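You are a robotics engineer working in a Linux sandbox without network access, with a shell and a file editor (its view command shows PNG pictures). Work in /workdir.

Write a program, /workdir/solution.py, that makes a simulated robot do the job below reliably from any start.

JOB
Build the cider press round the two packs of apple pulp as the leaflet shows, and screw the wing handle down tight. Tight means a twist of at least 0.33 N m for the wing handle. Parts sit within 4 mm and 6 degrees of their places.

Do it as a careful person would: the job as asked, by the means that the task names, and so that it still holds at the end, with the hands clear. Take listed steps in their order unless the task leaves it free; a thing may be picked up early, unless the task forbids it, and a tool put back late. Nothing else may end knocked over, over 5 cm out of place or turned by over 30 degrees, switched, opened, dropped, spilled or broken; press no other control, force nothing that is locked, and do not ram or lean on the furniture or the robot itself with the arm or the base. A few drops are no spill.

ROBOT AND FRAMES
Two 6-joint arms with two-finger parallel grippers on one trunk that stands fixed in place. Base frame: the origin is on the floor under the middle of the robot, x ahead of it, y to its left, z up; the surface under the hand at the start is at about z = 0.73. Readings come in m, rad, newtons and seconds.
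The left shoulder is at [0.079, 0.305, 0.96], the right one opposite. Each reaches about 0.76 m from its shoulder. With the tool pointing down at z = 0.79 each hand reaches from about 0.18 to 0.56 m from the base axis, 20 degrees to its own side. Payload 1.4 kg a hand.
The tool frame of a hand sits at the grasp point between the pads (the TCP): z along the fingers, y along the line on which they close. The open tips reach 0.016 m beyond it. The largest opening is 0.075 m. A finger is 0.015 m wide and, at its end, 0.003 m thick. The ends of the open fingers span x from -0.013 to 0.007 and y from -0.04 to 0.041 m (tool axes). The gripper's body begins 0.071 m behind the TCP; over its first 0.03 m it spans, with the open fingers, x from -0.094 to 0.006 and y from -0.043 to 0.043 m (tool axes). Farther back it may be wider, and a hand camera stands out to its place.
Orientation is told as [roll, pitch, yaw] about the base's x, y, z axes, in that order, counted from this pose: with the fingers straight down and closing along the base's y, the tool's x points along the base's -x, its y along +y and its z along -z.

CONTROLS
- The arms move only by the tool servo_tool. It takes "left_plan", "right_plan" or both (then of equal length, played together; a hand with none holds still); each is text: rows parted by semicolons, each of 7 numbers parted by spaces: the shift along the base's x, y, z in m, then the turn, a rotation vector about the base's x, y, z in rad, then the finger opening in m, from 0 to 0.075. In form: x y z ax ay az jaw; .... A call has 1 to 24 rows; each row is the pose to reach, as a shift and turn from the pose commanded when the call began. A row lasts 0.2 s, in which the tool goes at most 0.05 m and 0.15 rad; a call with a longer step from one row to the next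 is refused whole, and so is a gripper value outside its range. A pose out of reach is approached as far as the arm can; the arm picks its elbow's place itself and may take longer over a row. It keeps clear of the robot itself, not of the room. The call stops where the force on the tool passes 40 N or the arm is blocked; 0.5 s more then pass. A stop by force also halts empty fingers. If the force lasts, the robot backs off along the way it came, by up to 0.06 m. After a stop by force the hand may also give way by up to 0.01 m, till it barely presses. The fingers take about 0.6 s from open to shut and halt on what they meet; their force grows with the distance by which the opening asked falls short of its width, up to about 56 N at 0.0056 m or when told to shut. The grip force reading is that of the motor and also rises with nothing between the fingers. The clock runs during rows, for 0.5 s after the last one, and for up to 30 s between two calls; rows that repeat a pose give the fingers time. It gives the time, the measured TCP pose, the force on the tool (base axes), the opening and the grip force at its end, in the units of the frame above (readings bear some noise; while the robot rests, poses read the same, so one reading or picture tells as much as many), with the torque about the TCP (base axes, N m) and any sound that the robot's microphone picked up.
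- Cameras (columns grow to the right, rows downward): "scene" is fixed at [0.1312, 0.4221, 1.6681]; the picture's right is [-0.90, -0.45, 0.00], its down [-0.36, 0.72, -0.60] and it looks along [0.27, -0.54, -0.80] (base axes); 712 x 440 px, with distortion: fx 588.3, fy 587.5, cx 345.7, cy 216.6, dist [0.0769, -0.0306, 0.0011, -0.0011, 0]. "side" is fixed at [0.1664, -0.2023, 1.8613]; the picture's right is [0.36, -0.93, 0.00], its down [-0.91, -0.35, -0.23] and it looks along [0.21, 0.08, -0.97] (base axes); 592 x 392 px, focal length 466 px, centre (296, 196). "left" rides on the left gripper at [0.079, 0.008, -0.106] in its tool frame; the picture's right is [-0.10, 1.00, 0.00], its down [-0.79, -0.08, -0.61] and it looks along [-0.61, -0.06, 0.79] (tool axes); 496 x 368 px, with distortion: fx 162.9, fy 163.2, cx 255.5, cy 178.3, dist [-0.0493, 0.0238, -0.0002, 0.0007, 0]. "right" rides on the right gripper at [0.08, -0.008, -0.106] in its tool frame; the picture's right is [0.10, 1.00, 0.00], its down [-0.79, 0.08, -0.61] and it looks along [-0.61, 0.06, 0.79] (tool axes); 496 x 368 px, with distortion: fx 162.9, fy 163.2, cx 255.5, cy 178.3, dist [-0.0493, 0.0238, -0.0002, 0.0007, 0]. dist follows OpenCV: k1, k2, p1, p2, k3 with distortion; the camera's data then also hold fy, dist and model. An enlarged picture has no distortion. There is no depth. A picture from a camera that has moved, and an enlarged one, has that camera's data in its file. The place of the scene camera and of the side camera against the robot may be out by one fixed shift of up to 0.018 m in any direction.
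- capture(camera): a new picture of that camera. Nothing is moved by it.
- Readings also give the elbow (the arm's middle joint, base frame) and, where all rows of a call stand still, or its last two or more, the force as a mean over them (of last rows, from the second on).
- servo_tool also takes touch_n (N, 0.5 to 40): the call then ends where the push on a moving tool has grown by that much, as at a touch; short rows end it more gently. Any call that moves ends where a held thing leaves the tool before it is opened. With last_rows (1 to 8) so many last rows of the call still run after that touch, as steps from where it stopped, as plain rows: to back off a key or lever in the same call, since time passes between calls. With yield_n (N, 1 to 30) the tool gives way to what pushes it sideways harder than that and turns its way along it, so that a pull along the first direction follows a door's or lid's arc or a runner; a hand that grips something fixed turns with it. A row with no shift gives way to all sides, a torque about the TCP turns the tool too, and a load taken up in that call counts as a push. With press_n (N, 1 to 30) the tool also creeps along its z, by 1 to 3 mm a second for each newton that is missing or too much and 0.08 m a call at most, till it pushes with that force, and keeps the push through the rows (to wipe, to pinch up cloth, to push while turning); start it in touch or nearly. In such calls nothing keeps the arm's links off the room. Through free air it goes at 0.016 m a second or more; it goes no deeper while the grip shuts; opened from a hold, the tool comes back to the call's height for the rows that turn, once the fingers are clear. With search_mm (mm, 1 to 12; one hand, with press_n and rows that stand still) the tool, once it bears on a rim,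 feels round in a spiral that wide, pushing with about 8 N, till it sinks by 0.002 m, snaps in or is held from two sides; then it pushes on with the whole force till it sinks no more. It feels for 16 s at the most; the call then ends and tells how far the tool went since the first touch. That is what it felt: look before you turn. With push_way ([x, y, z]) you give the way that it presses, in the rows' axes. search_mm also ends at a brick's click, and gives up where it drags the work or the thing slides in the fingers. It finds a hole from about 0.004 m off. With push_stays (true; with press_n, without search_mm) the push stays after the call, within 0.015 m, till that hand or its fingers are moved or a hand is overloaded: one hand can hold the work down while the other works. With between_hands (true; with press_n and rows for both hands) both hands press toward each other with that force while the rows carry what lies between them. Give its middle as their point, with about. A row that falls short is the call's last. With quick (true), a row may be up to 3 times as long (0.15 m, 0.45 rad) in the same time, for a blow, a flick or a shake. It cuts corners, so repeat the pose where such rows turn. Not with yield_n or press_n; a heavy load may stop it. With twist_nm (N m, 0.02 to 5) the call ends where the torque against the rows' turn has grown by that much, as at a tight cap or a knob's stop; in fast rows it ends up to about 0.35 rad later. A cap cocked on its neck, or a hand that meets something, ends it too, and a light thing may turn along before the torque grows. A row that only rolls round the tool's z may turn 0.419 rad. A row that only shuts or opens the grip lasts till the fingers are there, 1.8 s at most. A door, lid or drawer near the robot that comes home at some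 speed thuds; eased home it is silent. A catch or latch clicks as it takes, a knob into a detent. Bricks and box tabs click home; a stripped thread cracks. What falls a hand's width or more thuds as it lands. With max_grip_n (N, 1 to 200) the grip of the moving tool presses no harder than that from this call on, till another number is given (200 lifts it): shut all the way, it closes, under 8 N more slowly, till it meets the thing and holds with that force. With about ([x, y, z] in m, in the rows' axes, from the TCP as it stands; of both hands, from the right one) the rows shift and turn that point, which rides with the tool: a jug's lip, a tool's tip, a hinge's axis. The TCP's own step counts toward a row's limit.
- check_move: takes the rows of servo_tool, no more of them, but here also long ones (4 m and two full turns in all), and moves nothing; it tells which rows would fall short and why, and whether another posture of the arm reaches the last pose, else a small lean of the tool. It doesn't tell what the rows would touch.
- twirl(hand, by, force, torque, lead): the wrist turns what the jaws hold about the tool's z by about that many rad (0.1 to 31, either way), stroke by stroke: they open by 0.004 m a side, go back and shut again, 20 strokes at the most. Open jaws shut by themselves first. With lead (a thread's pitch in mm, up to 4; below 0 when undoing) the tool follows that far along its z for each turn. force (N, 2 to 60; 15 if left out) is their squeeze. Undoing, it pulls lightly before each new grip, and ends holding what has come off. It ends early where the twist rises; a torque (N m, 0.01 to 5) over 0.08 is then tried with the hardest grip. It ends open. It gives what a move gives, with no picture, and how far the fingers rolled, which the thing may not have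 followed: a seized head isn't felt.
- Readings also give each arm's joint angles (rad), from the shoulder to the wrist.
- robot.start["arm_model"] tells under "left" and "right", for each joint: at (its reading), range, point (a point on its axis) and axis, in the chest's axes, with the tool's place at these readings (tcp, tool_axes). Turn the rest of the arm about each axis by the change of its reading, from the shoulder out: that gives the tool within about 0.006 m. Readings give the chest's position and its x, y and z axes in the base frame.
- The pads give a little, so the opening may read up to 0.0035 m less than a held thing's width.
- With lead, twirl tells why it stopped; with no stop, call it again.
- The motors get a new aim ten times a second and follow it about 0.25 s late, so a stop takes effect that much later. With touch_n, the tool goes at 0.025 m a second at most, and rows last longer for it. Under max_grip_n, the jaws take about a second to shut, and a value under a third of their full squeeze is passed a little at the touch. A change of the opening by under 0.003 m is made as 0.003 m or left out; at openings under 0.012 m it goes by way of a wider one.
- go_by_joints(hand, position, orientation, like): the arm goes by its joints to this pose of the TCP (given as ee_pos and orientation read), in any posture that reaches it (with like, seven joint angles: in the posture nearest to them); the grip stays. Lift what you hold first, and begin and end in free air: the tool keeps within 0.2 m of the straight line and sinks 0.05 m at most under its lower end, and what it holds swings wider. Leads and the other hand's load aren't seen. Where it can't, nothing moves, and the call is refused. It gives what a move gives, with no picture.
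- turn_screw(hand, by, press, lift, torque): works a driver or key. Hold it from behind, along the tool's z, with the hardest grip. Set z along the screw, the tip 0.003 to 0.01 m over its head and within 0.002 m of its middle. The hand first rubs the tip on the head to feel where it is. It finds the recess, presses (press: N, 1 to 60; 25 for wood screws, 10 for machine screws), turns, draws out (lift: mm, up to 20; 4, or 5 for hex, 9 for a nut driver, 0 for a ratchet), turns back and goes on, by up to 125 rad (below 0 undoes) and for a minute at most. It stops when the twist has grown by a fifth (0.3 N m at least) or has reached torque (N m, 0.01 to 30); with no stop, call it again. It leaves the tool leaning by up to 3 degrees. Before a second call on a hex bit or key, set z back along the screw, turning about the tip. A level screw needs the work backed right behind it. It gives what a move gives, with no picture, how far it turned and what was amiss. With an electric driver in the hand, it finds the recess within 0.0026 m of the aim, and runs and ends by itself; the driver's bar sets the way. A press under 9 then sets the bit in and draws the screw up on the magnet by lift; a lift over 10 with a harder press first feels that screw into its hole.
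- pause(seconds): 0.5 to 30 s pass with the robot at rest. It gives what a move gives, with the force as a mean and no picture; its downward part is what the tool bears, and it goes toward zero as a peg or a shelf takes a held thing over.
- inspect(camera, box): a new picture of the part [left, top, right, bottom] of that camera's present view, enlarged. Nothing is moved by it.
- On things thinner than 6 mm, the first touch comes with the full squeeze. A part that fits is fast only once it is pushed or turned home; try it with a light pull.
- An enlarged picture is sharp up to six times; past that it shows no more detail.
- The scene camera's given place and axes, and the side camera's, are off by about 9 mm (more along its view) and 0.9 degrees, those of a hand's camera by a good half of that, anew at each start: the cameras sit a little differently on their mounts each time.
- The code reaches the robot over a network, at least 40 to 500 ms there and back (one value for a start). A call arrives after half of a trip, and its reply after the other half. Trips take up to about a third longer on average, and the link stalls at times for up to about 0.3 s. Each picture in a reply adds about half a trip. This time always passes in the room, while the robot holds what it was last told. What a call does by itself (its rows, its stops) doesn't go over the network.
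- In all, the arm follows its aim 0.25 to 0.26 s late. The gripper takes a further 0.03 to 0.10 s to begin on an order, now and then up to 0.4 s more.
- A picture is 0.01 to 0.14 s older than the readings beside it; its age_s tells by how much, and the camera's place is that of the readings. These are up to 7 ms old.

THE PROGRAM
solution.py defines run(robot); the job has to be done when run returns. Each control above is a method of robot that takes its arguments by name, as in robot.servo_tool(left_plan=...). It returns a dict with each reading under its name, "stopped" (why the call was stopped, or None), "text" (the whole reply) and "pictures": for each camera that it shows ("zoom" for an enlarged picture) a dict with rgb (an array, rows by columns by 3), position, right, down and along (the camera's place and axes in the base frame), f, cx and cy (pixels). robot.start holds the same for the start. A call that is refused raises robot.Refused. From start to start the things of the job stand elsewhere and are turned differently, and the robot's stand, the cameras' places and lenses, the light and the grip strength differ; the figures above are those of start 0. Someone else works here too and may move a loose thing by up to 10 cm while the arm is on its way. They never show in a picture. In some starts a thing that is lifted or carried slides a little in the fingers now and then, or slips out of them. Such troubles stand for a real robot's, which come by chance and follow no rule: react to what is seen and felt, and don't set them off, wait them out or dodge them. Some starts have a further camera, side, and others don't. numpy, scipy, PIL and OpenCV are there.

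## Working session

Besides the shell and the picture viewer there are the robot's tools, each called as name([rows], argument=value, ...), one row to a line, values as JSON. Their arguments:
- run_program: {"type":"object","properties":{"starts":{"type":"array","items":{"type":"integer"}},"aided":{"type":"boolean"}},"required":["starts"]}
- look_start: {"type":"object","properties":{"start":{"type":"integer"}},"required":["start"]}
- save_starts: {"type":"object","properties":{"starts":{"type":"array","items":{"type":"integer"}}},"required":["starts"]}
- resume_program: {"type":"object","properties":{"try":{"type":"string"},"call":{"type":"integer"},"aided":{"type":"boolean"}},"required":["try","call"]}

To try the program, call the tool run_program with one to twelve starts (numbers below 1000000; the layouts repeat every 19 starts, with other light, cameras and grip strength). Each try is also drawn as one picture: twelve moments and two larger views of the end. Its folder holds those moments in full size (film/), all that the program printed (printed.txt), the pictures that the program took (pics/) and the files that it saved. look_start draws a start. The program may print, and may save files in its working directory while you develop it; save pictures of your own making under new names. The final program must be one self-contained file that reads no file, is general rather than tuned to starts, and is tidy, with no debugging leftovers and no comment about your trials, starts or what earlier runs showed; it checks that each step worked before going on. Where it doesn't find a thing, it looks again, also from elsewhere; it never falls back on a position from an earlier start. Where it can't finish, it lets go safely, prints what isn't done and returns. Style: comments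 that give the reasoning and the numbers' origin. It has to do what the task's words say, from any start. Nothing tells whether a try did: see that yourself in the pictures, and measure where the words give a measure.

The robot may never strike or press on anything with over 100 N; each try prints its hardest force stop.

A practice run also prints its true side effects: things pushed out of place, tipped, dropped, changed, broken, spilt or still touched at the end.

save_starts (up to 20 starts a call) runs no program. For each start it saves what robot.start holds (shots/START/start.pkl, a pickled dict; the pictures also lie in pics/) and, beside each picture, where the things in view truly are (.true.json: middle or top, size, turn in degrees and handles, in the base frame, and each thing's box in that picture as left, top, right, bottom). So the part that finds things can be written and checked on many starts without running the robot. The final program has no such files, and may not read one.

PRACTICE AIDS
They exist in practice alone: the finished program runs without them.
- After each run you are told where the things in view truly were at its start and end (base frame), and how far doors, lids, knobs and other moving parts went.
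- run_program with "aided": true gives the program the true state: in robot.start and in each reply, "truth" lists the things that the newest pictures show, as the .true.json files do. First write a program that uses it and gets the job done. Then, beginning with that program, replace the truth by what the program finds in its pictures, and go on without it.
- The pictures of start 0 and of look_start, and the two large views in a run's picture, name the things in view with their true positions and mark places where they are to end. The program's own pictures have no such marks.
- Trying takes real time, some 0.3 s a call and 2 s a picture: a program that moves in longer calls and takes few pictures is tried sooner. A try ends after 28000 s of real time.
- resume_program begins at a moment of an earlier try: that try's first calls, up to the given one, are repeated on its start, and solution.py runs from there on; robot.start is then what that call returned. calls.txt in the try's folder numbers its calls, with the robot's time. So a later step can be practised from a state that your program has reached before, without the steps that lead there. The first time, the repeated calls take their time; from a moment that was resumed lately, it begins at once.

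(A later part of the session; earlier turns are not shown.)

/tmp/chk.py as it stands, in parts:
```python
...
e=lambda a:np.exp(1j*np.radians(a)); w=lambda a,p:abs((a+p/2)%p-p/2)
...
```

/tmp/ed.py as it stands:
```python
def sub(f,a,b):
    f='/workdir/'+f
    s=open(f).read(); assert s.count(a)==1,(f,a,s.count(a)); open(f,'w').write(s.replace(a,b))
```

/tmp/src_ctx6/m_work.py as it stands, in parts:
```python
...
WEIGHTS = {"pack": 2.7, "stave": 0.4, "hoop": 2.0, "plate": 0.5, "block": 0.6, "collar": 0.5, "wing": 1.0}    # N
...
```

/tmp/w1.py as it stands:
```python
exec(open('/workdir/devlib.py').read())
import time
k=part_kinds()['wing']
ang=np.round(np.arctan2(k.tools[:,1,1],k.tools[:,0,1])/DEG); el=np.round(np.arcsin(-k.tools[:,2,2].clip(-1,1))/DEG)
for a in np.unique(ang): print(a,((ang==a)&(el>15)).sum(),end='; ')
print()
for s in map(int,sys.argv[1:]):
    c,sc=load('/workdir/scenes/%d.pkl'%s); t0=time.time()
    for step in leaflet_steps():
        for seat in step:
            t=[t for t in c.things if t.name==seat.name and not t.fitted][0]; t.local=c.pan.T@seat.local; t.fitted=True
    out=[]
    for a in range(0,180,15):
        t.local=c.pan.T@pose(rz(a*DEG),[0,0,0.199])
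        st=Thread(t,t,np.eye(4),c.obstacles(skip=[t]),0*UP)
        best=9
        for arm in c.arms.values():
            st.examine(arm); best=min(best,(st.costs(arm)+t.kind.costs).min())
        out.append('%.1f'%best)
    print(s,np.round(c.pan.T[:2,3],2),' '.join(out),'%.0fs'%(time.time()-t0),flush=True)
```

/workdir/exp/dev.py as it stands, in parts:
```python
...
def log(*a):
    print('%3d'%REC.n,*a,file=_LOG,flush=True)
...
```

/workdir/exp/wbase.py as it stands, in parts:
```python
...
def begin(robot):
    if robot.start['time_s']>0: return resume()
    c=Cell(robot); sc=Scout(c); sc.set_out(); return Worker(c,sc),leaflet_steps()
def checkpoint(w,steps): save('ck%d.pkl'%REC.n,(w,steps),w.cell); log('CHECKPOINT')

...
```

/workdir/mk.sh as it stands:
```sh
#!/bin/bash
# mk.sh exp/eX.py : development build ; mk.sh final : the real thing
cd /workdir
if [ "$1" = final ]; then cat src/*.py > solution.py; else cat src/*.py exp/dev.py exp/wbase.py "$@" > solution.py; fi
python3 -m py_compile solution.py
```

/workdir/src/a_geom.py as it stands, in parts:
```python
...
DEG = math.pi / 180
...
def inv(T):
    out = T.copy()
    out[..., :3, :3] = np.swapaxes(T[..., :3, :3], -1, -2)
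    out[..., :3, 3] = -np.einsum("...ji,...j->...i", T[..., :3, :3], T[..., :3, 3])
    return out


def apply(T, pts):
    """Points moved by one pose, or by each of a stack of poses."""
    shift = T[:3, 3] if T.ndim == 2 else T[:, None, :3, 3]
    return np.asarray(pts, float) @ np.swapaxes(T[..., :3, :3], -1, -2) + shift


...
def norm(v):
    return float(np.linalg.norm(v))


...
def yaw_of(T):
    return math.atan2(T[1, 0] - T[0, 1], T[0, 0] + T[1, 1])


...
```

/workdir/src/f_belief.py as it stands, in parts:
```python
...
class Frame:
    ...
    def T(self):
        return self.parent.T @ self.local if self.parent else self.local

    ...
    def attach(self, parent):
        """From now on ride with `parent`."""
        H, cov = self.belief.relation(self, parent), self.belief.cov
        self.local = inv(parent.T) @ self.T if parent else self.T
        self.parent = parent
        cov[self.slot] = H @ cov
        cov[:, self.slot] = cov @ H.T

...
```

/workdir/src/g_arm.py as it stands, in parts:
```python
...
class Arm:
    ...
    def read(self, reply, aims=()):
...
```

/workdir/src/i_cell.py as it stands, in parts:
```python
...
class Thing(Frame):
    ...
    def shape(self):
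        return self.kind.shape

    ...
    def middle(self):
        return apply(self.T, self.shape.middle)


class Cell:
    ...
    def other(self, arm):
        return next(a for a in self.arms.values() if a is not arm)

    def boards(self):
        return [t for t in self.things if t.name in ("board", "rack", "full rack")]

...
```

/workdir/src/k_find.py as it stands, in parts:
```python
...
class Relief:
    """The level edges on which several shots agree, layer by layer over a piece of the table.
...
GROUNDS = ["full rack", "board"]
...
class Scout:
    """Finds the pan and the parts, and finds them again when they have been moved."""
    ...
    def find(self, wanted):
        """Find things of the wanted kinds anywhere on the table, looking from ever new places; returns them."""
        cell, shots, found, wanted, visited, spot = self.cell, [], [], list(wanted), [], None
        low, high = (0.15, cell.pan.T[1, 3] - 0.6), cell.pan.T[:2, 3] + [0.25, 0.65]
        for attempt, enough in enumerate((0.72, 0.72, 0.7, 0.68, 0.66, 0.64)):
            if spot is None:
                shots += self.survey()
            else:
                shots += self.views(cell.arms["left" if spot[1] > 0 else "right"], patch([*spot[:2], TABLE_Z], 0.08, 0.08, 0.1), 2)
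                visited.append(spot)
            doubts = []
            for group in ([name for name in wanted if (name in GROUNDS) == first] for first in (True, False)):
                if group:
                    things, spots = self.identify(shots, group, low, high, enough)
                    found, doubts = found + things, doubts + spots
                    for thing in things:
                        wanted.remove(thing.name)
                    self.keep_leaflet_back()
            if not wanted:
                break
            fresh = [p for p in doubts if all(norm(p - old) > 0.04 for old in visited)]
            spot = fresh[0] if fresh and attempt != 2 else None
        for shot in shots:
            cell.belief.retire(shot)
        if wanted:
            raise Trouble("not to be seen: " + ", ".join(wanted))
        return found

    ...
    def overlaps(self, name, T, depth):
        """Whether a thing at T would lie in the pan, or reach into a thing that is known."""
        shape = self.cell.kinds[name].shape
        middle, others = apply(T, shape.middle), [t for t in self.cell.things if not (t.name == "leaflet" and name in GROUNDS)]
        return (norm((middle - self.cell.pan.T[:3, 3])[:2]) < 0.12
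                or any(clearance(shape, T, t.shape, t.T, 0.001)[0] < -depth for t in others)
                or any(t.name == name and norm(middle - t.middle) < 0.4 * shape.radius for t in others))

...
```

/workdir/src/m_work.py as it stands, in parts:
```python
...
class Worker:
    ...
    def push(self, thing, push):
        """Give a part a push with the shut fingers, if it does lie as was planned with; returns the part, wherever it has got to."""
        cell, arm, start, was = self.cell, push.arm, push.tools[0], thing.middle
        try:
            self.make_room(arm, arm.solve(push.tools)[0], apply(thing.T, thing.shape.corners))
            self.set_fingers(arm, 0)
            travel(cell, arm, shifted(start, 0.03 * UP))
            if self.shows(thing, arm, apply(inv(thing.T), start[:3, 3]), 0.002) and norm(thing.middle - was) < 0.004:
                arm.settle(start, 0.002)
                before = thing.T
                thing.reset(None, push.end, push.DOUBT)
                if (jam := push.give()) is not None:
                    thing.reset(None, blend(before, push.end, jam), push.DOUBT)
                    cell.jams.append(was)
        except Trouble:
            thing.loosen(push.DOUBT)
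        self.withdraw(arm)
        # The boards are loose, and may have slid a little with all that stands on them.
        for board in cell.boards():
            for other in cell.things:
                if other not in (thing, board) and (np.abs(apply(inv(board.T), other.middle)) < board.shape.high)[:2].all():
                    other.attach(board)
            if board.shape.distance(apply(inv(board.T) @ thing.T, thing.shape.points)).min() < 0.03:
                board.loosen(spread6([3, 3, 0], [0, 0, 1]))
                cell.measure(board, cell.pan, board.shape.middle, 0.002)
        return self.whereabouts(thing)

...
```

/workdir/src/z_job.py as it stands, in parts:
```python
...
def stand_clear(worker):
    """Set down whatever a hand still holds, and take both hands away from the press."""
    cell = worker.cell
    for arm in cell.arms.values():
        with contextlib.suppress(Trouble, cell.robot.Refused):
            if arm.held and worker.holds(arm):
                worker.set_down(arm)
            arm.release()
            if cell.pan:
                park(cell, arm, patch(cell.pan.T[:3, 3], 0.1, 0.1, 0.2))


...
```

```bash
cd /workdir; grep -n -i "board\|rack" src/e_parts.py src/k_find.py src/k_hunt.py src/l_tip.py src/l_unstick.py src/n_wing.py; sed -n 1,149p src/k_find.py; grep -n "def clearance" -A22 src/*.py
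```

```text
src/e_parts.py:5:TABLE_Z, BOARD = 0.73, 0.008
src/e_parts.py:13:RACK_PLACES = [(x, y, BOARD) for x in GROOVES for y in (-0.045, 0.045)]
src/e_parts.py:97:def board_shape(grooves=(), staves=()):
src/e_parts.py:98:    """A board, with grooves across x, and with staves that stand in them."""
src/e_parts.py:100:    s.prism(oblong(-0.15, 0.15, -0.115, 0.115), 0, BOARD, 0.0005)
src/e_parts.py:102:        s.prism(oblong(x + side - 0.0046, x + side + 0.0046, -0.0795, 0.0795), BOARD, BOARD + RAIL_H, 0.0005, "tv")
src/e_parts.py:245:        Kind("board", board_shape(), rough=0.0006), Kind("rack", board_shape(GROOVES), rough=0.0006),
src/e_parts.py:246:        Kind("full rack", board_shape(GROOVES, RACK_PLACES), rough=0.0008),
src/k_find.py:109:# A part that was set down on a board's edge leans by about 20 degrees, or has fallen over.
src/k_find.py:110:RESTS = {"board": [(UP, 180)], "full rack": [(UP, 360)], "hoop": [(UP, 180)],
src/k_find.py:119:GROUNDS = ["full rack", "board"]
src/k_find.py:129:    return {"full rack": 0.08, "stave": 0.14 if up > 0.5 else -0.08, "pack": 0.04}.get(thing.name, 0)
src/k_find.py:168:        fits = [cell.track(shot, pan) for shot in shots]
src/k_find.py:178:        """Calibrate arms and cameras, and find the pan, the boards and all the parts."""
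src/k_find.py:198:        rack = next(t for t in self.find(GROUNDS + PARTS) if t.name == "full rack")
src/k_find.py:201:        rack.kind = cell.kinds["rack"]
src/k_find.py:202:        for place in RACK_PLACES:
src/k_find.py:203:            cell.add("stave", rack, pose(None, place), spread6([0.8, 2, 0.3], [0.5, 1, 1.5])).attach(None)
src/k_find.py:275:        fits = [fit for shot in near(shots, T) if (fit := cell.track(shot, thing))]
src/k_find.py:287:        """The leaflet stands 2 to 4 cm behind the boards, which tells more of its place than a look at its back does."""
src/k_find.py:289:        for board in self.cell.boards():
src/k_find.py:290:            leaflet.local[0, 3] = max(leaflet.local[0, 3], apply(board.T, board.shape.corners)[:, 0].max() + 0.02)
src/k_find.py:303:                rests = [shifted(resting(shape, up), [0, 0, TABLE_Z + z]) for z in (0, BOARD)[:2 - (name in GROUNDS)]]
src/k_hunt.py:138:            places = [[x, y, BOARD] for x in GROOVES for y in np.arange(-0.09, 0.09, 0.002)]
src/k_hunt.py:139:            grooved = [self.cell.rack().T @ shifted(resting(shape, up), places) @ pose(None, shape.middle) for up in (UP, (0, 1, 0))]
src/k_hunt.py:183:        for shot, mark in itertools.product(fresh, [cell.pan, *cell.boards()]):
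src/k_hunt.py:184:            cell.track(shot, mark)
src/l_tip.py:15:    The shut fingers bear on one end. A first push takes the pack up to a board's edge and swings it round
src/l_tip.py:16:    the corner that touches, till it is square to the edge. A second one tips it over the edge onto the board.
src/l_tip.py:17:    `edge` is a frame on the board's upper edge with x pointing inward; `end` is the pack's z at the end that leads.
src/l_tip.py:21:    # N toward the pivot, which gives the friction (a board slides at about 4), and along the way (half the weight).
src/l_tip.py:27:        # In the pack's frame: what is up, the middle of its underside, and half its width at the board's height.
src/l_tip.py:34:        nose = under + BOARD * up + end * UP
src/l_tip.py:78:    """The cost of the best way to stand a pack up at any edge of a board, and that way; None if there is none."""
src/l_tip.py:82:    for board, side, end in itertools.product(cell.boards(), range(4), (0, PACK_H)):
src/l_tip.py:84:        half_depth, half_length, _ = np.abs(board.shape.high @ facing)
src/l_tip.py:85:        edge = board.T @ pose(facing, facing @ [-half_depth, 0, BOARD])
src/l_unstick.py:24:        15 mm of lag make 3 N, and a board slides at about 4. Only for `strains` steps does the
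src/l_unstick.py:25:        hand push harder, which eases a board aside where the part is wedged in a narrow gap.
src/l_unstick.py:44:    """The height of the table or board under each of the points."""
src/l_unstick.py:46:    for board in cell.boards():
src/l_unstick.py:47:        heights[(np.abs(apply(inv(board.T), pts)) < board.shape.high)[:, :2].all(1)] = board.T[2, 3] + BOARD
# ------------------------------------------------------------ finding things
def level_grid(low, high, step):
    """Points [row, column, 2] of a level plane; rows run along x and columns along y."""
    return np.stack(np.meshgrid(*(np.arange(a, b, step) for a, b in zip(low, high)), indexing="ij"), -1)


def patch(middle, half_x, half_y, height):
    """Points all through a box that stands on `middle`."""
    steps = np.linspace(-1, 1, 4)
    return np.array(list(itertools.product(half_x * steps, half_y * steps, (0, height)))) + middle


def laid_flat(shot, image, grid, z):
    """What `image` (of the shot's size) shows at each point of a level plane, and where that is in view."""
    pts = apply(inv(shot.T), np.dstack([grid, np.full(grid.shape[:2], z)]))
    px = shot.view.project(pts)
    seen = shot.view.inside(px) & (pts[..., 2] > 0.05)
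    return cv2.remap(image, px.astype(np.float32), None, cv2.INTER_LINEAR, borderMode=cv2.BORDER_REPLICATE), seen


def redness(rgb):
    """1 for the red paint, 0 for oak and all else."""
    c = rgb.astype(np.float32)
    return np.clip(((c[..., 0] - c[..., 1:].max(-1)) / (c[..., 0] + 20) - 0.42) / 0.12, 0, 1)


def red_at(shot, pts):
    column, row = np.round(shot.view.project(apply(inv(shot.T), pts))).astype(int).T
    return redness(shot.view.rgb[np.clip(row, 0, shot.view.height - 1), np.clip(column, 0, shot.view.width - 1)]).mean()


def near(shots, T):
    """The shots that have the place T in view, the finest first."""
    places = {shot: apply(inv(shot.T), T[:3, 3]) for shot in shots}
    shots = [shot for shot, p in places.items() if p[2] > 0.02 and shot.view.inside(shot.view.project(p), -40)]
    return sorted(shots, key=lambda shot: norm(places[shot]) / shot.view.focal[0])


def resting(shape, up):
    """The pose of a shape on level ground at the origin, with its own direction `up` pointing up."""
    up = unit(up)
    R = rot(unit(np.cross(up, UP) + [1e-9, 0, 0]) * math.acos(up[2]))
    pts = shape.points @ R.T
    return pose(R, -np.r_[(R @ shape.middle)[:2], pts[:, 2].min()])


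class Relief:
    """The level edges on which several shots agree, layer by layer over a piece of the table.

    An edge that lies in a layer falls on the same line from every camera; all others are scattered.
    """

    STEP, LAYER = 0.0025, 0.003

    def __init__(self, cell, shots, low, high):
        self.shots, self.grid, self.layers = shots, level_grid(low, high, self.STEP), {}
        self.images = []
        for shot in shots:
            view = shot.view
            px = level_grid((4, 4), (view.height, view.width), 8)[..., ::-1]
            hidden = cell.hidden(shot, apply(shot.T, 1.5 * view.rays(px))).reshape(px.shape[:2])
            free = cv2.resize(cv2.erode(np.float32(~hidden), None), (view.width, view.height))
            self.images.append(np.dstack([view.colour, free]))

    def layer(self, k):
        if k not in self.layers:
            total, count = 0, 1.0
            for shot, image in zip(self.shots, self.images):
                flat, seen = laid_flat(shot, image, self.grid, TABLE_Z + k * self.LAYER)
                seen = np.float32(seen) * flat[..., 3]
                total, count = total + edge_field(flat[..., :3].copy()) * seen[..., None], count + seen
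            self.layers[k] = cv2.split(cv2.GaussianBlur(total / count[..., None], (0, 0), 0.7))
        return self.layers[k]

    def search(self, shape, rests, span, count, front):
        """Scores and poses of the best `count` places beyond x = `front` for a shape in any of `rests`, turned by up to `span`."""
        best, poses = np.full(self.grid.shape[:2], -1, np.float32), []
        which = np.zeros(best.shape, int)
        for rest in rests:
            eye = apply(inv(rest), [0, 0, 50])
            points, tangents, _, sharp = shape.outline(eye)
            ranges = np.linalg.norm(sharp - eye, axis=1)
            shown = shape.depth(eye, (sharp - eye) / ranges[:, None], 0.0006) > ranges - 0.0012
            points, tangents = apply(rest, points), tangents @ rest[:3, :3].T
            pick = np.nonzero(shown & (np.abs(tangents[:, 2]) < 0.6))[0]
            pick = pick[np.linspace(0, len(pick) - 1, min(len(pick), 90)).astype(int)]
            points, angles = points[pick], np.arctan2(tangents[pick, 1], tangents[pick, 0])
            layers = [self.layer(round((z - TABLE_Z) / self.LAYER)) for z in points[:, 2]]
            for yaw in np.linspace(0, span, math.ceil(span * np.linalg.norm(points[:, :2], axis=1).max() / 0.005), False):
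                score = np.zeros_like(best)
                for (i, j), angle, layer in zip(np.round(points @ rz(-yaw)[:, :2] / self.STEP).astype(int), angles, layers):
                    here = np.s_[max(-i, 0):len(best) - max(i, 0), max(-j, 0):best.shape[1] - max(j, 0)]
                    there = np.s_[max(i, 0):len(best) - max(-i, 0), max(j, 0):best.shape[1] - max(-j, 0)]
                    score[here] += math.cos(2 * (angle + yaw)) * layer[0][there] - math.sin(2 * (angle + yaw)) * layer[1][there]
                score /= len(points)
                which[score > best] = len(poses)
                best = np.maximum(best, score)
                poses.append(pose(rz(yaw)) @ rest)
        best[self.grid[..., 0] < front] = -1
        found = []
        for _ in range(count):
            at = np.unravel_index(best.argmax(), best.shape)
            found.append((float(best[at]), shifted(poses[which[at]], [*self.grid[at], 0])))
            best[np.linalg.norm(self.grid - self.grid[at], axis=2) < 0.012] = -1
        return found


# How each kind may lie: its direction that points up, and the turn (degrees) after which it looks the same.
# A part that was set down on a board's edge leans by about 20 degrees, or has fallen over.
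RESTS = {"board": [(UP, 180)], "full rack": [(UP, 360)], "hoop": [(UP, 180)],
         "plate": [(UP, 360), ((1, 0, 0), 360), ((0.5, 0, -1), 360)],
         "block": [(UP, 180), ((0, 1, 0), 180)], "stave": [(UP, 180), ((1, 0, 0), 180)],
         "collar": [(UP, 1), ((0.4, 0, 1), 360)],
         "pack": [(UP, 360), ((1, 0, 0), 180), ((-1, 0, 0), 180)],
         "wing": [(UP, 180), ((0.4, 0, 1), 360), ((0, 0.3, 1), 360), (-UP, 180)] + [((1, y, 0), 360) for y in (-0.2, 0, 0.2)]}
LOOKALIKES = {"hoop": range(12, 180, 12), "pack": [90]}    # turns that only a close fit tells apart
PLACES = level_grid((0.15, -0.7), (0.95, 0.7), 0.005)
WING_CORE = [[0, -0.035, 0.022], [0, -0.012, 0.02], [0, 0.012, 0.02], [0, 0.035, 0.022]]
GROUNDS = ["full rack", "board"]
PARTS = ["pack", "pack", "hoop", "plate", "plate", "block", "collar", "wing"]


def allowance(thing, shots):
    """What to add to a candidate's score, for its kind and the way it lies."""
    up = thing.T[2, 2]
    if thing.name == "wing":
        return 0.3 * np.mean([red_at(shot, apply(thing.T, WING_CORE)) for shot in near(shots, thing.T)[:4]]) - 0.15 - 0.08 * (up < -0.5)
    # Standing staves hide each other, any two long edges pass for a lying one, and packs are lumpy.
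    return {"full rack": 0.08, "stave": 0.14 if up > 0.5 else -0.08, "pack": 0.04}.get(thing.name, 0)


class Scout:
    """Finds the pan and the parts, and finds them again when they have been moved."""

    def __init__(self, cell):
        self.cell = cell
        self.before = {arm: [] for arm in cell.arms.values()}

    def red_disc(self, shot):
        """For each point of PLACES, how much a shot shows a red disc of the pan's size there."""
        r = np.linalg.norm(level_grid((-0.17, -0.17), (0.171, 0.171), 0.005), axis=2)
        disc, ring = r < 0.095, (r > 0.135) & (r < 0.17)
        red, seen = laid_flat(shot, redness(shot.view.rgb), PLACES, TABLE_Z + 0.04)
        return cv2.filter2D(red * seen, -1, np.float32(disc / disc.sum() - ring / ring.sum()))

    def bearing(self, shot, pan):
        """Take in the direction in which a shot shows the red disc, which is true to about 8 mm; returns if it did."""
        score = self.red_disc(shot) * (np.linalg.norm(PLACES - pan.T[:2, 3], axis=2) < 0.12)
        if score.max() > 0.55:
src/c_shape.py:190:def clearance(a, poses_a, b, poses_b, cap):
src/c_shape.py-191-    """The gap between two shapes, up to `cap`, for each pair of poses [n, 4, 4] or [4, 4]."""
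src/c_shape.py-192-    a_in_b = (inv(poses_b) @ poses_a).reshape(-1, 4, 4)
src/c_shape.py-193-    gaps = np.full(len(a_in_b), cap)
src/c_shape.py-194-    sides = ((a, b, a_in_b), (b, a, inv(a_in_b)))
src/c_shape.py-195-    near = np.ones(len(gaps), bool)
src/c_shape.py-196-    for one, other, T in sides:
src/c_shape.py-197-        box = apply(T, one.corners)
src/c_shape.py-198-        near &= ((box.min(1) < other.high + cap) & (box.max(1) > other.low - cap)).all(1)
src/c_shape.py-199-    near = np.nonzero(near)[0]
src/c_shape.py-200-    for chunk in np.array_split(near, len(near) // 200 + 1) if len(near) else ():
src/c_shape.py-201-        for one, other, T in sides:
src/c_shape.py-202-            pts = apply(T[chunk], one.points)
src/c_shape.py-203-            k, j = np.nonzero(((pts > other.low - cap) & (pts < other.high + cap)).all(2))
src/c_shape.py-204-            np.minimum.at(gaps, chunk[k], other.distance(pts[k, j]))
src/c_shape.py-205-    return gaps
src/c_shape.py-206-
src/c_shape.py-207-
```

```bash
cd /workdir; ls exp; cat exp/dev.py | head -150; cat exp/w1.py exp/w4.py; cat exp/wbase.py | head -120
```

```text
base.py
ckpt.py
dev.py
e1.py
e2.py
e3.py
e4.py
e5.py
e6.py
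e7.py
e8.py
e9.py
t1.py
t10.py
t11.py
t12.py
t13.py
t2.py
t3.py
t4.py
t9.py
w1.py
w2.py
w3.py
w4.py
wbase.py
import pickle, os, time, sys, traceback, io
np.set_printoptions(precision=4,suppress=True,linewidth=200)
_LOG=open('log.txt','w')
def log(*a):
    print('%3d'%REC.n,*a,file=_LOG,flush=True)
def mm(v): return np.round(np.asarray(v)*1000,1)
def dg(v): return np.round(np.asarray(v)/DEG,2)
class Rec:
    def __init__(s,robot):
        s.r=robot; s.start=robot.start; s.Refused=robot.Refused; s.n=0; s.f=open('rec.pkl','wb'); s.dump('start',{},robot.start); s.last=robot.start; s.truth=robot.start.get('truth')
    def dump(s,name,k,r):
        r=dict(r); r['pictures']={c:{**p,'rgb':cv2.imencode('.png',p['rgb'])[1]} for c,p in r.get('pictures',{}).items()}
        pickle.dump((name,k,r),s.f); s.f.flush()
    def __getattr__(s,name):
        def f(**k):
            r=getattr(s.r,name)(**k); s.n+=1; s.dump(name,k,r); s.truth=r.get('truth',s.truth)
            extra=[l for l in r['text'].split('\n') if l and not l.startswith(('left_','right_','time_s','chest','picture','left joints allow','right joints allow'))]
            if name not in('capture','inspect','check_move'):
                s.last=r
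                if r['stopped'] or extra: log('   >>',name,r['stopped'],extra)
            return r
        return f
# ---- checkpoints: the whole object graph, with code objects and shapes by name
exec(open('/workdir/exp/ckpt.py').read())
# ---- overlays
_OV={}
def _flush():
    os.makedirs('ov',exist_ok=True)
    for n,im in list(_OV.items()):
        cv2.imwrite('ov/%04d.jpg'%n,im,[1,85])
    _OV.clear()
_shoot=Cell.shoot
def shoot(self,camera,pts=None):
    _flush(); s=_shoot(self,camera,pts)
    if s: s.n=REC.n; _canvas(s)
    return s
def _canvas(s):
    if s.n not in _OV:
        im=cv2.imread('ov/%04d.jpg'%s.n) if os.path.exists('ov/%04d.jpg'%s.n) else None
        if im is None:
            im=cv2.resize(s.view.rgb[:,:,::-1],None,fx=744/s.view.width,fy=744/s.view.width,interpolation=cv2.INTER_CUBIC); cv2.putText(im,'%d %s'%(s.n,s.name),(3,18),0,0.6,(0,255,255),2)
        _OV[s.n]=im
    return _OV[s.n]
Cell.shoot=shoot
_fit=Fit.__init__
def _fit_init(self,view,outline,X0,*a):
    _fit(self,view,outline,X0,*a); self.X0=X0; self.px=outline.place(self.pose)[0]
Fit.__init__=_fit_init
_track=Cell.track
def track(self,shot,thing,*a,**k):
    fit=_track(self,shot,thing,*a,**k)
    if fit:
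        t=twist_of(inv(fit.X0)@fit.pose); log('  see',shot.n,shot.name,thing.name,'q%.2f n%.0f s%.0f'%(fit.quality,fit.stretches,fit.surprise),mm(t[:3]),dg(t[3:]),'' if fit.good else 'BAD')
        im=_canvas(shot)
        for p in (fit.px+.5)*744/shot.view.width-.5: cv2.circle(im,(int(p[0]*16),int(p[1]*16)),10,(0,255,0) if fit.good else (255,0,255),-1,cv2.LINE_AA,4)
    return fit
Cell.track=track
NAMES={'oak stave':'stave','pack of apple pulp':'pack','half round plate':'plate','basket hoop':'hoop','bridge block':'block','thrust collar':'collar'}
def true_things(s):
    import json,glob
    d={}
    for f in glob.glob(f'/workdir/shots/{s%19}/pics/*.true.json'):
        for t in json.load(open(f))['things']: d[(t['name'],tuple(t['centre']))]=t
    return list(d.values())
def run(robot):
    global REC
    REC=Rec(robot); s=int(os.getcwd().split('start')[-1].split('_')[0])
    try: main(REC,s)
    except Exception:
        log(traceback.format_exc()); print(traceback.format_exc()[-600:])
    _flush()
def main(robot,s):
    w,steps=begin(robot)
    try:
        while steps:
            if steps[0][0].name=='stave' and len(steps[0])==8: steps[0]=stave_order(w.cell,steps[0])
            checkpoint(w,steps)
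            w.fill(steps[0][0])
            last=steps[0].pop(0)
            if not steps[0]:
                steps.pop(0)
                if last.roomy: w.review([t.seat for t in w.cell.things if t.seat and t.name==last.name])
        checkpoint(w,steps)
        h=Handle(w,[t for t in w.cell.things if t.name=='wing'][0])
        _t=h.tighten
        def tighten(): checkpoint(w,steps); return _t()
        h.tighten=tighten
        h.screw_down(); print('done',REC.n)
    except Trouble as e:
        log('TROUBLE, giving up',traceback.format_exc()[-700:]); print('gave up:',e,REC.n); checkpoint(w,steps)
    stand_clear(w)
def main(robot,s):
    """Packs only."""
    w,steps=begin(robot)
    for seat in steps[0]: w.fill(seat)
    w.review(steps[0]); print('ok',REC.n)
def desc(c):
    T=c.T@c.grip; return '%s e%d o%d d%d c%.1f'%(np.round(T[:2,3],2),math.asin(min(1,-T[2,2]))/DEG,(c.opening-c.width)*1000,c.drop*1000,c.cost)
def state(call,tag):
    th=call.station.thing; arm=call.arm; R=call.T[:3,:3]; foot=th.shape.middle*[1,1,0]
    log(tag,'off',mm((apply(th.T,foot)-apply(call.T,foot))@R),dg(gap(call.T,th.T)[1]@R),'F',arm.force,'aim-read',mm(gap(arm.reading,arm.aim)[0]),'gap',mm(arm.opening),'t',REC.last['time_s'])
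def wrap_method(cls,name,before=None,after=None):
    f=getattr(cls,name)
    def g(self,*a,**k):
        if before: before(self,*a,**k)
        r=f(self,*a,**k)
        if after: after(r,self,*a,**k)
        return r
    setattr(cls,name,g)
_plan=plan
def plan(cell,things,seat,begun):
    t=time.process_time(); r=_plan(cell,things,seat,begun)
    if not r: log('PLAN none',seat.name,[(np.round(t.middle,3),np.round(t.T[2,:3],2)) for t in things][:2]); return r
    a,b=r
    log('PLAN',seat.name,int(yaw_of(seat.local)/DEG),'%s w%d z%d: %s > %s %s'%(a.arm.hand,a.width*1000,1000*apply(a.grip,[0,0,.006])[2],desc(a),desc(b),'SEAT' if b.station.seat else 'REST'),'fallen'*fallen(a.station.thing),'%.0fs'%(time.process_time()-t)); return a,b
def _taken(r,w,call):
    arm=call.arm; log('taken gap',mm(arm.opening),'width',mm(call.width),'F',arm.force,'aim-read',mm(gap(arm.reading,arm.aim)[0]),'grip',REC.last[arm.hand+'_grasp_force'])
wrap_method(Worker,'take',after=_taken)
def _inhand(r,w,call,*a):
    d,t=gap(np.eye(4),call.arm.held.local@call.grip); log('in hand',mm(d),dg(t),'' if r is call else 'REVISED '+desc(r)); state(r,'  ')
wrap_method(Worker,'in_hand',after=_inhand)
wrap_method(Worker,'lower',before=lambda w,call,h,st: state(call,'lower from'),after=lambda r,w,call,h,st: state(call,'lower to %.0f %s'%(h*1000,r)+(' steer %s'%mm(st[:2]) if st.any() else '')))
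def _seated(r,w,th,seat):
    P=w.cell.pan.T@seat.local; P=min([P@T for T in th.kind.turns],key=lambda T:norm(gap(T,th.T)[1]))
    if norm(P[:3,3]-th.T[:3,3])<0.05: log('SEATED' if r<0.8 else 'NOT SEATED',th.name,mm((th.middle-apply(P,th.shape.middle))@P[:3,:3]),dg(gap(P,th.T)[1]@P[:3,:3]),'t',REC.last['time_s'])
    else: log('NOT SEATED, rests at',np.round(th.middle,3),'up',np.round(th.T[2,:3],2))
wrap_method(Worker,'misfit',after=_seated)
_ex=Scout.examine
def examine(self,*a):
    t=Cell.track; Cell.track=_track
    try: return _ex(self,*a)
    finally: Cell.track=t
Scout.examine=examine
def resume():
    import glob
    run,n=open('/workdir/resume.txt').read().split(); REC.n=int(n)
    w,steps=load(glob.glob('/workdir/runs/%s*/ck%s.pkl'%(run,n))[0])
    if not hasattr(w,'misfits'):
        w.misfits={}
        for t in w.cell.things: t.seat=leaflet_steps()[1][0] if t.fitted else None
        for seats in steps:
            for s in seats: s.roomy=s.name in('pack','plate')
    return w,steps
def begin(robot):
    if robot.start['time_s']>0: return resume()
    c=Cell(robot); sc=Scout(c); sc.set_out(); return Worker(c,sc),leaflet_steps()
def checkpoint(w,steps): save('ck%d.pkl'%REC.n,(w,steps),w.cell); log('CHECKPOINT')

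wrap_method(Worker,'recover',before=lambda w,arm,thing: log('TROUBLE',str(sys.exc_info()[1])[:90],'held',bool(arm.held),'gap',mm(arm.opening),'at',np.round(thing.middle,3),'t',REC.last['time_s']))
_where=Worker.whereabouts
def whereabouts(self,thing,*a):
    was=thing.middle; r=_where(self,thing,*a)
    if a: log('REVIEW',thing.name,'moved',mm(r.middle-was),'sigma',mm(np.sqrt(np.diag(adjoint(pose(None,-r.shape.middle))@self.cell.belief.spread(r,self.cell.pan)@adjoint(pose(None,-r.shape.middle)).T))[:3]))
    if r is not thing or norm(r.middle-was)>0.006: log('TROUBLE over:','same' if r is thing else 'found anew','moved',mm(r.middle-was),'up',np.round(r.T[2,:3],2))
    return r
Worker.whereabouts=whereabouts
_fa=find_again
def find_again(scout,thing,guesses=()):
    was=thing.middle; r=_fa(scout,thing,guesses); log('TROUBLE hunted',r.name,'moved',mm(r.middle-was),'to',np.round(r.middle,3),'up',np.round(r.T[2,:3],2),'t',REC.last['time_s']); return r
wrap_method(Hunt,'best',after=lambda r,h,sc,name,g,spot: log('TROUBLE  rating %.2f'%r[0],name,len(h.shots),np.round(apply(r[1],h.cell.kinds[name].shape.middle),3),np.round(r[1][2,:3],2)))
wrap_method(Worker,'push',before=lambda w,th,p: log('PLAN push TROUBLE',type(p).__name__,getattr(p,'press',None),getattr(p,'square',None),p.arm.hand,th.name,np.round(th.middle,3),np.round(th.T[2,:3],2),'tool',np.round(p.tools[0][:3,2],2),'by',mm((p.tools[-1]-p.tools[0])[:3,3]),'want',np.round(apply(p.end,th.shape.middle),3),dg(gap(th.T,p.end)[1])),after=lambda r,w,th,p: log('TROUBLE pushed to',np.round(r.middle,3),np.round(r.T[2,:3],2),'off',dg(gap(p.end,r.T)[1]),REC.last['time_s']))
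_WATCH=[]
def _moved(r,arm,*a):
    if _WATCH:
        tip=apply(arm.T,Handle.TIP)-_WATCH[0].wing.T[:3,3]; a=math.atan2(tip[1],tip[0])
        log('wing push at %.0f r %.1f z %.1f'%(a/DEG,1000*norm(tip[:2]),1000*tip[2]),'F',np.round(arm.force@rz(a),1))
wrap_method(Arm,'move',after=_moved)
for _n in ('crank','tighten'): wrap_method(Handle,_n,before=lambda h,*a:_WATCH.append(h),after=lambda r,h,*a:_WATCH.clear())
wrap_method(Handle,'choose_push',after=lambda r,h: log('WING push',r[0].hand,np.round(r[1][:3,2],2),np.round(r[1][:3,0],2),'point',mm(r[2]),'dir',np.round(-r[3][:2,1],2)))
def _located(r,h):
    L=inv(h.cell.pan.T)@h.wing.T; log('WING at',mm(L[:3,3]),'yaw %.0f tilt %.1f gap %.1f'%(yaw_of(h.wing.T)/DEG,tilt_of(L)/DEG,1000*h.gap()),'pan',mm(h.cell.pan.T[:2,3]),dg(yaw_of(h.cell.pan.T)))
wrap_method(Handle,'locate',after=_located)
wrap_method(Handle,'choose_round',after=lambda r,h,z: log('WING round',r[0].hand,dg(r[1:3])))
wrap_method(Handle,'crank',after=lambda r,h,*a: log('WING cranked, stopped',r,'expect yaw %.0f'%(yaw_of(h.wing.T)/DEG)))
wrap_method(Handle,'tighten',after=lambda r,h: log('WING tight',r))
wrap_method(Worker,'start_thread',after=lambda r,w,call: log('WING started',mm((inv(w.cell.pan.T)@call.arm.held.T)[:3,3]),'stroke',dg(gap(call.arm.held.T,call.T)[1][2])))
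wrap_method(Worker,'centre',before=lambda w,call: state(call,'centre from'),after=lambda r,w,call: state(call,'aligned'))
```

```bash
cd /workdir; cat /tmp/chk.py | cut -c1-220; grep -n "\.find(\|overlaps(\|identify(" src/*.py; grep -n "WEIGHTS =" src/*.py
cat > exp/w5.py <<'EOF'
_id=Scout.identify; _ex2=Scout.examine
def examine2(self,name,T,shots):
    r=_ex2(self,name,T,shots)
    if name in GROUNDS: log('CAND',name,np.round(r[0].middle,3),'yaw %.0f q %.2f'%(yaw_of(r[0].T)/DEG,r[1]))
    return r
Scout.examine=examine2
_se=Relief.search
def search(self,shape,rests,span,count,front):
    r=_se(self,shape,rests,span,count,front)
    if shape.radius>0.15: log('CAND relief',[(round(s,2),np.round(T[:2,3],3).tolist()) for s,T in r[:5]])
    return r
Relief.search=search
def main(robot,s):
    w,steps=begin(robot); checkpoint(w,steps)
    print(REC.n,[(t.name,np.round(t.middle[:2],3).tolist()) for t in w.cell.boards()])
EOF
./mk.sh exp/w5.py
```

```text
import numpy as np
# start: pan(x,y,turn); staves; packs; plates; hoop; block; collar   (mm, degrees; from the run's reply)
D={
95:"519 -228 -84|477 -256 -62,561 -280 -151,514 -285 163,585 -198 118,590 -244 -107,502 -173 -152,472 -209 -107,549 -168 163|505 -228 95,560 -225 -85|559 -224 -84,502 -228 95|529 -226 -84|532 -228 -86|531 -227 0",
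96:"422 -7 -80|486 29 -57,383 -38 -58,401 47 33,374 9 -103,495 -18 -102,421 -65 168,468 -56 -147,448 56 168|408 -11 99,463 0 -80|462 0 -80,405 -11 100|435 -5 -80|436 -5 -82|435 -5 0",
97:"496 -132 -95|450 -151 -72,527 -191 -162,454 -104 -117,489 -74 18,563 -160 -117,536 -78 -27,480 -187 -27,567 -114 -72|480 -129 85,538 -136 -95|537 -135 -95,478 -131 84|507 -134 -95|509 -134 -96|508 -133 0",
98:"466 42 -83|538 27 -106,532 74 -61,425 14 119,495 103 164,449 97 -151,462 -15 164,419 61 74,509 -10 -151|506 48 -87,451 41 97|508 47 -84,450 39 96|478 46 97|478 43 -85|478 43 0",
99:"524 25 -83|590 56 120,596 10 -106,483 -4 -61,567 -27 -151,553 85 164,507 79 -151,478 42 74,520 -33 165|565 30 -84,510 21 97|567 25 -83,509 21 97|537 25 -82|536 25 -84|537 25 0",
100:"462 -6 -102|423 26 -124,525 -43 -124,439 -60 146,462 52 11,534 4 101,508 43 -34,413 -20 -79,485 -69 -169|447 -2 76,502 -11 -102|501 -14 -102,446 -3 78|472 -8 -100|474 -9 -103|474 -9 0",
101:"535 204 -91|491 228 -114,490 181 -69,572 260 156,603 178 -114,525 261 -160,605 225 111,569 146 -158,522 147 156|520 204 88,575 204 -91|575 202 -92,517 204 88|546 202 -91|546 203 -93|548 203 0",
102:"461 147 -83|420 118 119,414 165 -106,443 202 -151,490 207 164,503 95 -151,533 132 -106,527 178 119,457 89 164|502 154 -84,445 141 97|501 153 -84,443 143 96|472 149 -83|474 148 -85|474 148 0",
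103:"503 -207 -82|575 -220 -104,463 -236 121,501 -264 166,530 -145 166,547 -258 -149,568 -173 -59,456 -190 -104,484 -152 -149|487 -206 99,543 -202 -83|543 -202 -82,486 -209 98|514 -205 -82|515 -205 -83|516 -205 0",
104:"506 110 -93|463 136 -116,576 129 -71,498 167 -161,545 164 -26,491 54 154,574 82 -116,460 89 109,538 51 -161|491 111 86,546 108 -94|546 106 -94,489 110 86|518 108 -93|518 108 -96|518 108 0"}
e=lambda a:np.exp(1j*np.radians(a)); w=lambda a,p:abs((a+p/2)%p-p/2)
for s,t in D.items():
    G=[np.array([r.split() for r in g.split(',')],float) for g in t.split('|')]
    x,y,a=G[0][0]; a+=90; sp=x+1j*y+12.3*e(a); out=[]
    for name,g,places in zip('stave pack plate hoop block collar'.split(),G[1:],([(61.6,a+22.5+45*k) for k in range(8)],[(28.2,a),(28.2,a+180)],[(29.6,a),(29.6,a+180)],[(0,a)],[(0,a)],[(0,a)])):
        P=np.array([sp+r*e(b) for r,b in places]); d=abs((g[:,0]+1j*g[:,1])[:,None]-P); k=d.argmin(1); assert len(set(k))==len(places)
        turn=max(w(g[i,2]+90-places[j][1],360 if name in('pack','plate') else 180) for i,j in enumerate(k))*(name!='collar')
        out.append('%s %.1fmm %.0f°'%(name,d.min(1).max(),turn))
    print(s,' | '.join(out))
src/k_find.py:198:        rack = next(t for t in self.find(GROUNDS + PARTS) if t.name == "full rack")
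src/k_find.py:253:                    things, spots = self.identify(shots, group, low, high, enough)
src/k_find.py:278:    def overlaps(self, name, T, depth):
src/k_find.py:292:    def identify(self, shots, wanted, low, high, enough):
src/k_find.py:305:                best = list(itertools.islice((hit for hit in best if not self.overlaps(name, hit[1], 0.011)), count + 3))
src/k_find.py:315:            if name in wanted and not self.overlaps(name, T, 0.006):
src/k_find.py:322:            more, doubts = self.identify(shots, wanted, low, high, enough)
src/k_hunt.py:204:        found += scout.find([name for name, *_ in missing])
src/e_parts.py:11:WEIGHTS = {"pack": 2.7, "stave": 0.4, "hoop": 1.8, "plate": 0.5, "block": 0.6, "collar": 1.1, "wing": 2.4}    # N
```

run_program(starts=[108], aided=true)

```text
start 108: the program ran to its end; ended at 87 s after 57 calls; force stops 0; side effects: none; picture: runs/065_start108/film.png
truly, at the start (base frame, m): press pan middle [0.502, 0.196, 0.838], turned -92.0 degrees; oak stave middle [0.63, 0.54, 0.796], turned -89.0 degrees; oak stave middle [0.631, 0.45, 0.796], turned -89.0 degrees; oak stave middle [0.575, 0.539, 0.796], turned -89.0 degrees; oak stave middle [0.576, 0.449, 0.796], turned -89.0 degrees; oak stave middle [0.52, 0.538, 0.796], turned -89.0 degrees; oak stave middle [0.521, 0.448, 0.796], turned -89.0 degrees; oak stave middle [0.465, 0.537, 0.796], turned -89.0 degrees; oak stave middle [0.466, 0.447, 0.796], turned -89.0 degrees; pack of apple pulp middle [0.392, 0.55, 0.786], turned 93.0 degrees; half round plate middle [0.468, -0.033, 0.757], turned -89.0 degrees; pack of apple pulp middle [0.406, 0.435, 0.786], turned -89.0 degrees; half round plate middle [0.442, -0.201, 0.757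], turned 162.0 degrees; basket hoop middle [0.582, -0.058, 0.759], turned -89.0 degrees; bridge block middle [0.6, -0.171, 0.751], turned -89.0 degrees; thrust collar middle [0.388, -0.113, 0.746], turned -164.0 degrees
truly, at the end (base frame, m): press pan middle [0.502, 0.196, 0.838], turned -92.0 degrees; oak stave middle [0.63, 0.54, 0.796], turned -89.0 degrees; oak stave middle [0.631, 0.45, 0.796], turned -89.0 degrees; oak stave middle [0.575, 0.539, 0.796], turned -89.0 degrees; oak stave middle [0.576, 0.449, 0.796], turned -89.0 degrees; oak stave middle [0.52, 0.538, 0.796], turned -89.0 degrees; oak stave middle [0.521, 0.448, 0.796], turned -89.0 degrees; oak stave middle [0.465, 0.537, 0.796], turned -89.0 degrees; oak stave middle [0.466, 0.447, 0.796], turned -89.0 degrees; pack of apple pulp middle [0.392, 0.55, 0.786], turned 93.0 degrees; half round plate middle [0.468, -0.033, 0.757], turned -89.0 degrees; pack of apple pulp middle [0.406, 0.435, 0.786], turned -89.0 degrees; half round plate middle [0.442, -0.201, 0.757], turned 162.0 degrees; basket hoop middle [0.582, -0.058, 0.759], turned -89.0 degrees; bridge block middle [0.6, -0.171, 0.751], turned -89.0 degrees; thrust collar middle [0.388, -0.113, 0.746], turned -164.0 degrees
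57 [('rack', [0.51, 0.5]), ('board', [0.51, 0.5])]
```

```bash
cd /workdir; W=220 ./lg 065 CAND; sed -n 165,205p src/k_hunt.py
python3 - <<'EOF'
import re
s=open('/tmp/chk.py').read()
head='''import numpy as np,sys
exec(open(sys.argv[1]).read())
'''
body=s[s.index('e=lambda a'):].replace("sp=x+1j*y+12.3*e(a);","sp=(x+1j*y+12.3*e(a)+3*(G[1][:,0]+1j*G[1][:,1]).mean())/4;")
open('/tmp/chk2.py','w').write(head+body)
open('/tmp/D064.py','w').write('''D={
105:"534 -251 -89|490 -228 -111,525 -308 -21,522 -194 -156,569 -193 159,571 -307 -156,604 -273 -111,490 -275 -66,603 -226 -66|519 -253 94,575 -248 -89|577 -249 -89,518 -252 91|547 -252 -89|547 -252 -90|547 -251 0",
106:"532 -26 -82|598 6 -60,485 -9 -104,514 29 -150,576 -78 -150,491 -55 120,528 -85 -15,560 35 165,604 -40 -105|518 -29 101,572 -21 -83|573 -20 -82,516 -30 97|544 -25 -82|545 -25 -83|545 -25 0",
107:"443 144 -90|432 201 -158,399 168 67,399 121 112,432 87 157,479 87 -158,512 120 -113,513 167 112,480 201 -23|429 145 89,485 143 -91|486 144 -91,426 144 89|454 144 -91|457 143 -92|456 143 0",
109:"474 18 -86|542 47 -63,432 -9 -63,428 39 -108,545 0 -108,506 78 162,459 74 -153,468 -39 162,514 -36 27|458 17 94,517 21 -85|516 21 -86,459 16 94|485 18 -86|486 18 -86|487 18 0",
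110:"427 149 -89|383 171 69,465 93 -156,384 124 114,497 127 -111,462 207 159,418 92 159,415 205 -156,496 174 114|411 149 91,469 151 -89|468 151 -89,410 148 91|438 149 -89|441 148 -90|441 149 0",
111:"480 177 -93|551 197 109,437 203 -116,434 156 109,513 118 -160,466 121 154,548 150 -116,472 234 -161,519 231 154|464 177 86,520 175 -94|522 173 -94,464 178 86|491 177 -93|493 176 -95|493 175 0",
112:"453 -68 -80|413 -99 -58,405 -52 -103,517 -33 -58,479 -6 -13,452 -125 -13,498 -118 -148,525 -79 -103,432 -13 -148|438 -71 99,494 -62 -80|496 -62 -81,437 -71 100|464 -66 100|466 -66 -79|466 -66 0",
113:"529 67 -89|598 92 114,485 43 -67,484 90 68,518 124 -157,564 124 159,599 45 -112,566 11 -157,519 11 -22|514 68 91,570 67 -90|512 68 90,571 69 -89|542 65 90|541 68 -90|541 67 0",
114:"519 -228 -84|477 -256 -62,560 -280 -152,513 -286 163,585 -197 118,590 -244 -106,502 -172 -151,472 -209 -107,548 -168 163|559 -222 -83,503 -230 96|561 -223 -85,501 -229 95|529 -227 -84|532 -226 -85|531 -226 0"}
''')
EOF
python3 /tmp/chk2.py /tmp/D064.py
```

```text
 57 CAND relief [(0.18, [0.51, 0.498]), (0.15, [0.575, 0.5]), (0.14, [0.497, 0.498]), (0.13, [0.465, 0.498]), (0.12, [0.523, 0.498])]
 57 CAND full rack [0.51  0.498 0.791] yaw 1 q 0.62
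 57 CAND full rack [0.575 0.5   0.791] yaw -179 q 0.55
 57 CAND full rack [0.503 0.499 0.791] yaw 2 q 0.62
 57 CAND full rack [0.465 0.498 0.791] yaw -179 q 0.41
 57 CAND relief [(0.24, [0.507, 0.498]), (0.22, [0.51, -0.082]), (0.17, [0.472, 0.533]), (0.17, [0.487, 0.498]), (0.16, [0.53, 0.5])]
 57 CAND board [0.509 0.499 0.734] yaw 2 q 0.61
 57 CAND board [ 0.511 -0.083  0.733] yaw 1 q 0.62
 57 CAND board [0.474 0.533 0.734] yaw 92 q 0.44
 57 CAND board [0.489 0.498 0.734] yaw 2 q 0.42
 57 CAND full rack [0.51  0.499 0.791] yaw 1 q 0.62
 57 CAND board [0.51  0.499 0.733] yaw 1 q 0.66
        return max(tries, key=lambda one: one[0])


def find_again(scout, thing, guesses=()):
    """Search for a part that may not be where it was, and for those that it has upset; returns the part."""
    cell, spot = scout.cell, np.r_[thing.middle[:2], TABLE_Z]
    missing, found, shots, aim = [(thing.name, [thing.T, *guesses], spot)], [], [], spot
    cell.forget(thing)
    for attempt, enough in enumerate((0.85, 0.75, 0.7, 0.66, 0.62)):
        arm, half = cell.arms["left" if aim[1] > 0 else "right"], 0.15 if aim is spot else 0.08
        if attempt == 2 and abs(aim[1]) < 0.2:
            arm = cell.other(arm)
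        pts = patch(aim, half, half, 0.12)
        # The part may be anywhere within 10 cm and more, so the hands keep over that ground.
        with cell.keeping_over(patch(spot, 0.14, 0.14, 0.12)):
            with contextlib.suppress(Trouble):
                park(cell, cell.other(arm), pts)
            fresh = scout.views(arm, pts, 3)
        for shot, mark in itertools.product(fresh, [cell.pan, *cell.boards()]):
            cell.track(shot, mark)
        shots += fresh
        for other in [t for t in cell.things if t.name in WEIGHTS and not t.seat and not attempt]:
            if norm((other.middle - spot)[:2]) < 0.17 and (fits := cell.reconcile(other, fresh)) and support(fits) < 0.4:
                missing.append((other.name, [other.T], np.r_[other.middle[:2], TABLE_Z]))
                cell.forget(other)
        while missing:
            name, guesses, place = missing[0]
            rating, T = Hunt(cell, shots[-10:], place).best(scout, name, guesses, place)
            if rating < enough:
                # Next a closer look at the best match, and a wide one, by turns.
                aim = spot if attempt % 2 else np.r_[apply(T, cell.kinds[name].shape.middle)[:2], TABLE_Z]
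                break
            found.append(scout.examine(name, T, shots)[0])
            del missing[0]
        else:
            break
    for shot in shots:
        cell.belief.retire(shot)
    if missing:
        found += scout.find([name for name, *_ in missing])
    return next(t for t in found if t.name == thing.name)
105 stave 0.9mm 0° | pack 2.1mm 3° | plate 1.3mm 0° | hoop 1.5mm 0° | block 1.5mm 1° | collar 0.6mm 0°
106 stave 1.3mm 0° | pack 1.6mm 3° | plate 1.6mm 1° | hoop 0.6mm 0° | block 0.7mm 1° | collar 0.7mm 0°
107 stave 0.8mm 0° | pack 1.9mm 1° | plate 0.8mm 1° | hoop 1.6mm 1° | block 1.7mm 2° | collar 1.1mm 0°
109 stave 1.0mm 0° | pack 2.2mm 1° | plate 2.2mm 0° | hoop 2.0mm 0° | block 1.3mm 0° | collar 1.2mm 0°
110 stave 0.9mm 0° | pack 1.7mm 0° | plate 1.9mm 0° | hoop 1.8mm 0° | block 1.6mm 1° | collar 1.2mm 0°
111 stave 0.9mm 0° | pack 0.8mm 1° | plate 1.7mm 1° | hoop 1.6mm 0° | block 0.6mm 2° | collar 1.4mm 0°
112 stave 0.9mm 0° | pack 1.6mm 1° | plate 2.3mm 1° | hoop 1.2mm 0° | block 0.9mm 1° | collar 0.9mm 0°
113 stave 1.0mm 0° | pack 1.2mm 1° | plate 1.1mm 1° | hoop 2.5mm 1° | block 0.8mm 1° | collar 0.7mm 0°
114 stave 0.8mm 0° | pack 1.6mm 1° | plate 0.8mm 1° | hoop 2.0mm 0° | block 1.2mm 1° | collar 0.6mm 0°
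```

```bash
cd /workdir; python3 - <<'EOF'
exec(open('/tmp/ed.py').read())
sub('src/k_find.py','''            for group in ([name for name in wanted if (name in GROUNDS) == first] for first in (True, False)):
                if group:
''','''            for kinds in (["full rack"], ["board"], WEIGHTS):
                # The rack's base is just like the other board, which is therefore sought only once the rack is known.
                if group := [name for name in wanted if name in kinds and not (name == "board" and "full rack" in wanted)]:
''')
sub('src/k_find.py','''        return (norm((middle - self.cell.pan.T[:3, 3])[:2]) < 0.12
''','''        # Boards are too thin to reach far into each other, but side by side their middles are 0.23 m apart at least.
        return (norm((middle - self.cell.pan.T[:3, 3])[:2]) < 0.12
                or any(name in GROUNDS and norm((middle - t.middle)[:2]) < 0.22 for t in self.cell.boards())
''')
sub('src/m_work.py','''            for other in cell.things:
                if other not in (thing, board) and (np.abs(apply(inv(board.T), other.middle)) < board.shape.high)[:2].all():
                    other.attach(board)
''','''            for part in (t for t in cell.things if t.name in WEIGHTS and t is not thing):
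                if (np.abs(apply(inv(board.T), part.middle)) < board.shape.high)[:2].all():
                    part.attach(board)
''')
sub('src/z_job.py','''        with contextlib.suppress(Trouble, cell.robot.Refused):
''','''        # A fault with one hand must not keep the other from letting go.
        with contextlib.suppress(Exception):
''')
EOF
diff -r /tmp/src_064 src; grep -n "Refused" src/*.py; ./mk.sh exp/w5.py
```

```text
diff -r /tmp/src_064/k_find.py src/k_find.py
251,252c251,253
<             for group in ([name for name in wanted if (name in GROUNDS) == first] for first in (True, False)):
<                 if group:
---
>             for kinds in (["full rack"], ["board"], WEIGHTS):
>                 # The rack's base is just like the other board, which is therefore sought only once the rack is known.
>                 if group := [name for name in wanted if name in kinds and not (name == "board" and "full rack" in wanted)]:
281a283
>         # Boards are too thin to reach far into each other, but side by side their middles are 0.23 m apart at least.
282a285
>                 or any(name in GROUNDS and norm((middle - t.middle)[:2]) < 0.22 for t in self.cell.boards())
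diff -r /tmp/src_064/m_work.py src/m_work.py
306,308c306,308
<             for other in cell.things:
<                 if other not in (thing, board) and (np.abs(apply(inv(board.T), other.middle)) < board.shape.high)[:2].all():
<                     other.attach(board)
---
>             for part in (t for t in cell.things if t.name in WEIGHTS and t is not thing):
>                 if (np.abs(apply(inv(board.T), part.middle)) < board.shape.high)[:2].all():
>                     part.attach(board)
diff -r /tmp/src_064/z_job.py src/z_job.py
8c8,9
<         with contextlib.suppress(Trouble, cell.robot.Refused):
---
>         # A fault with one hand must not keep the other from letting go.
>         with contextlib.suppress(Exception):
src/g_arm.py:164:        with contextlib.suppress(self.robot.Refused):
```

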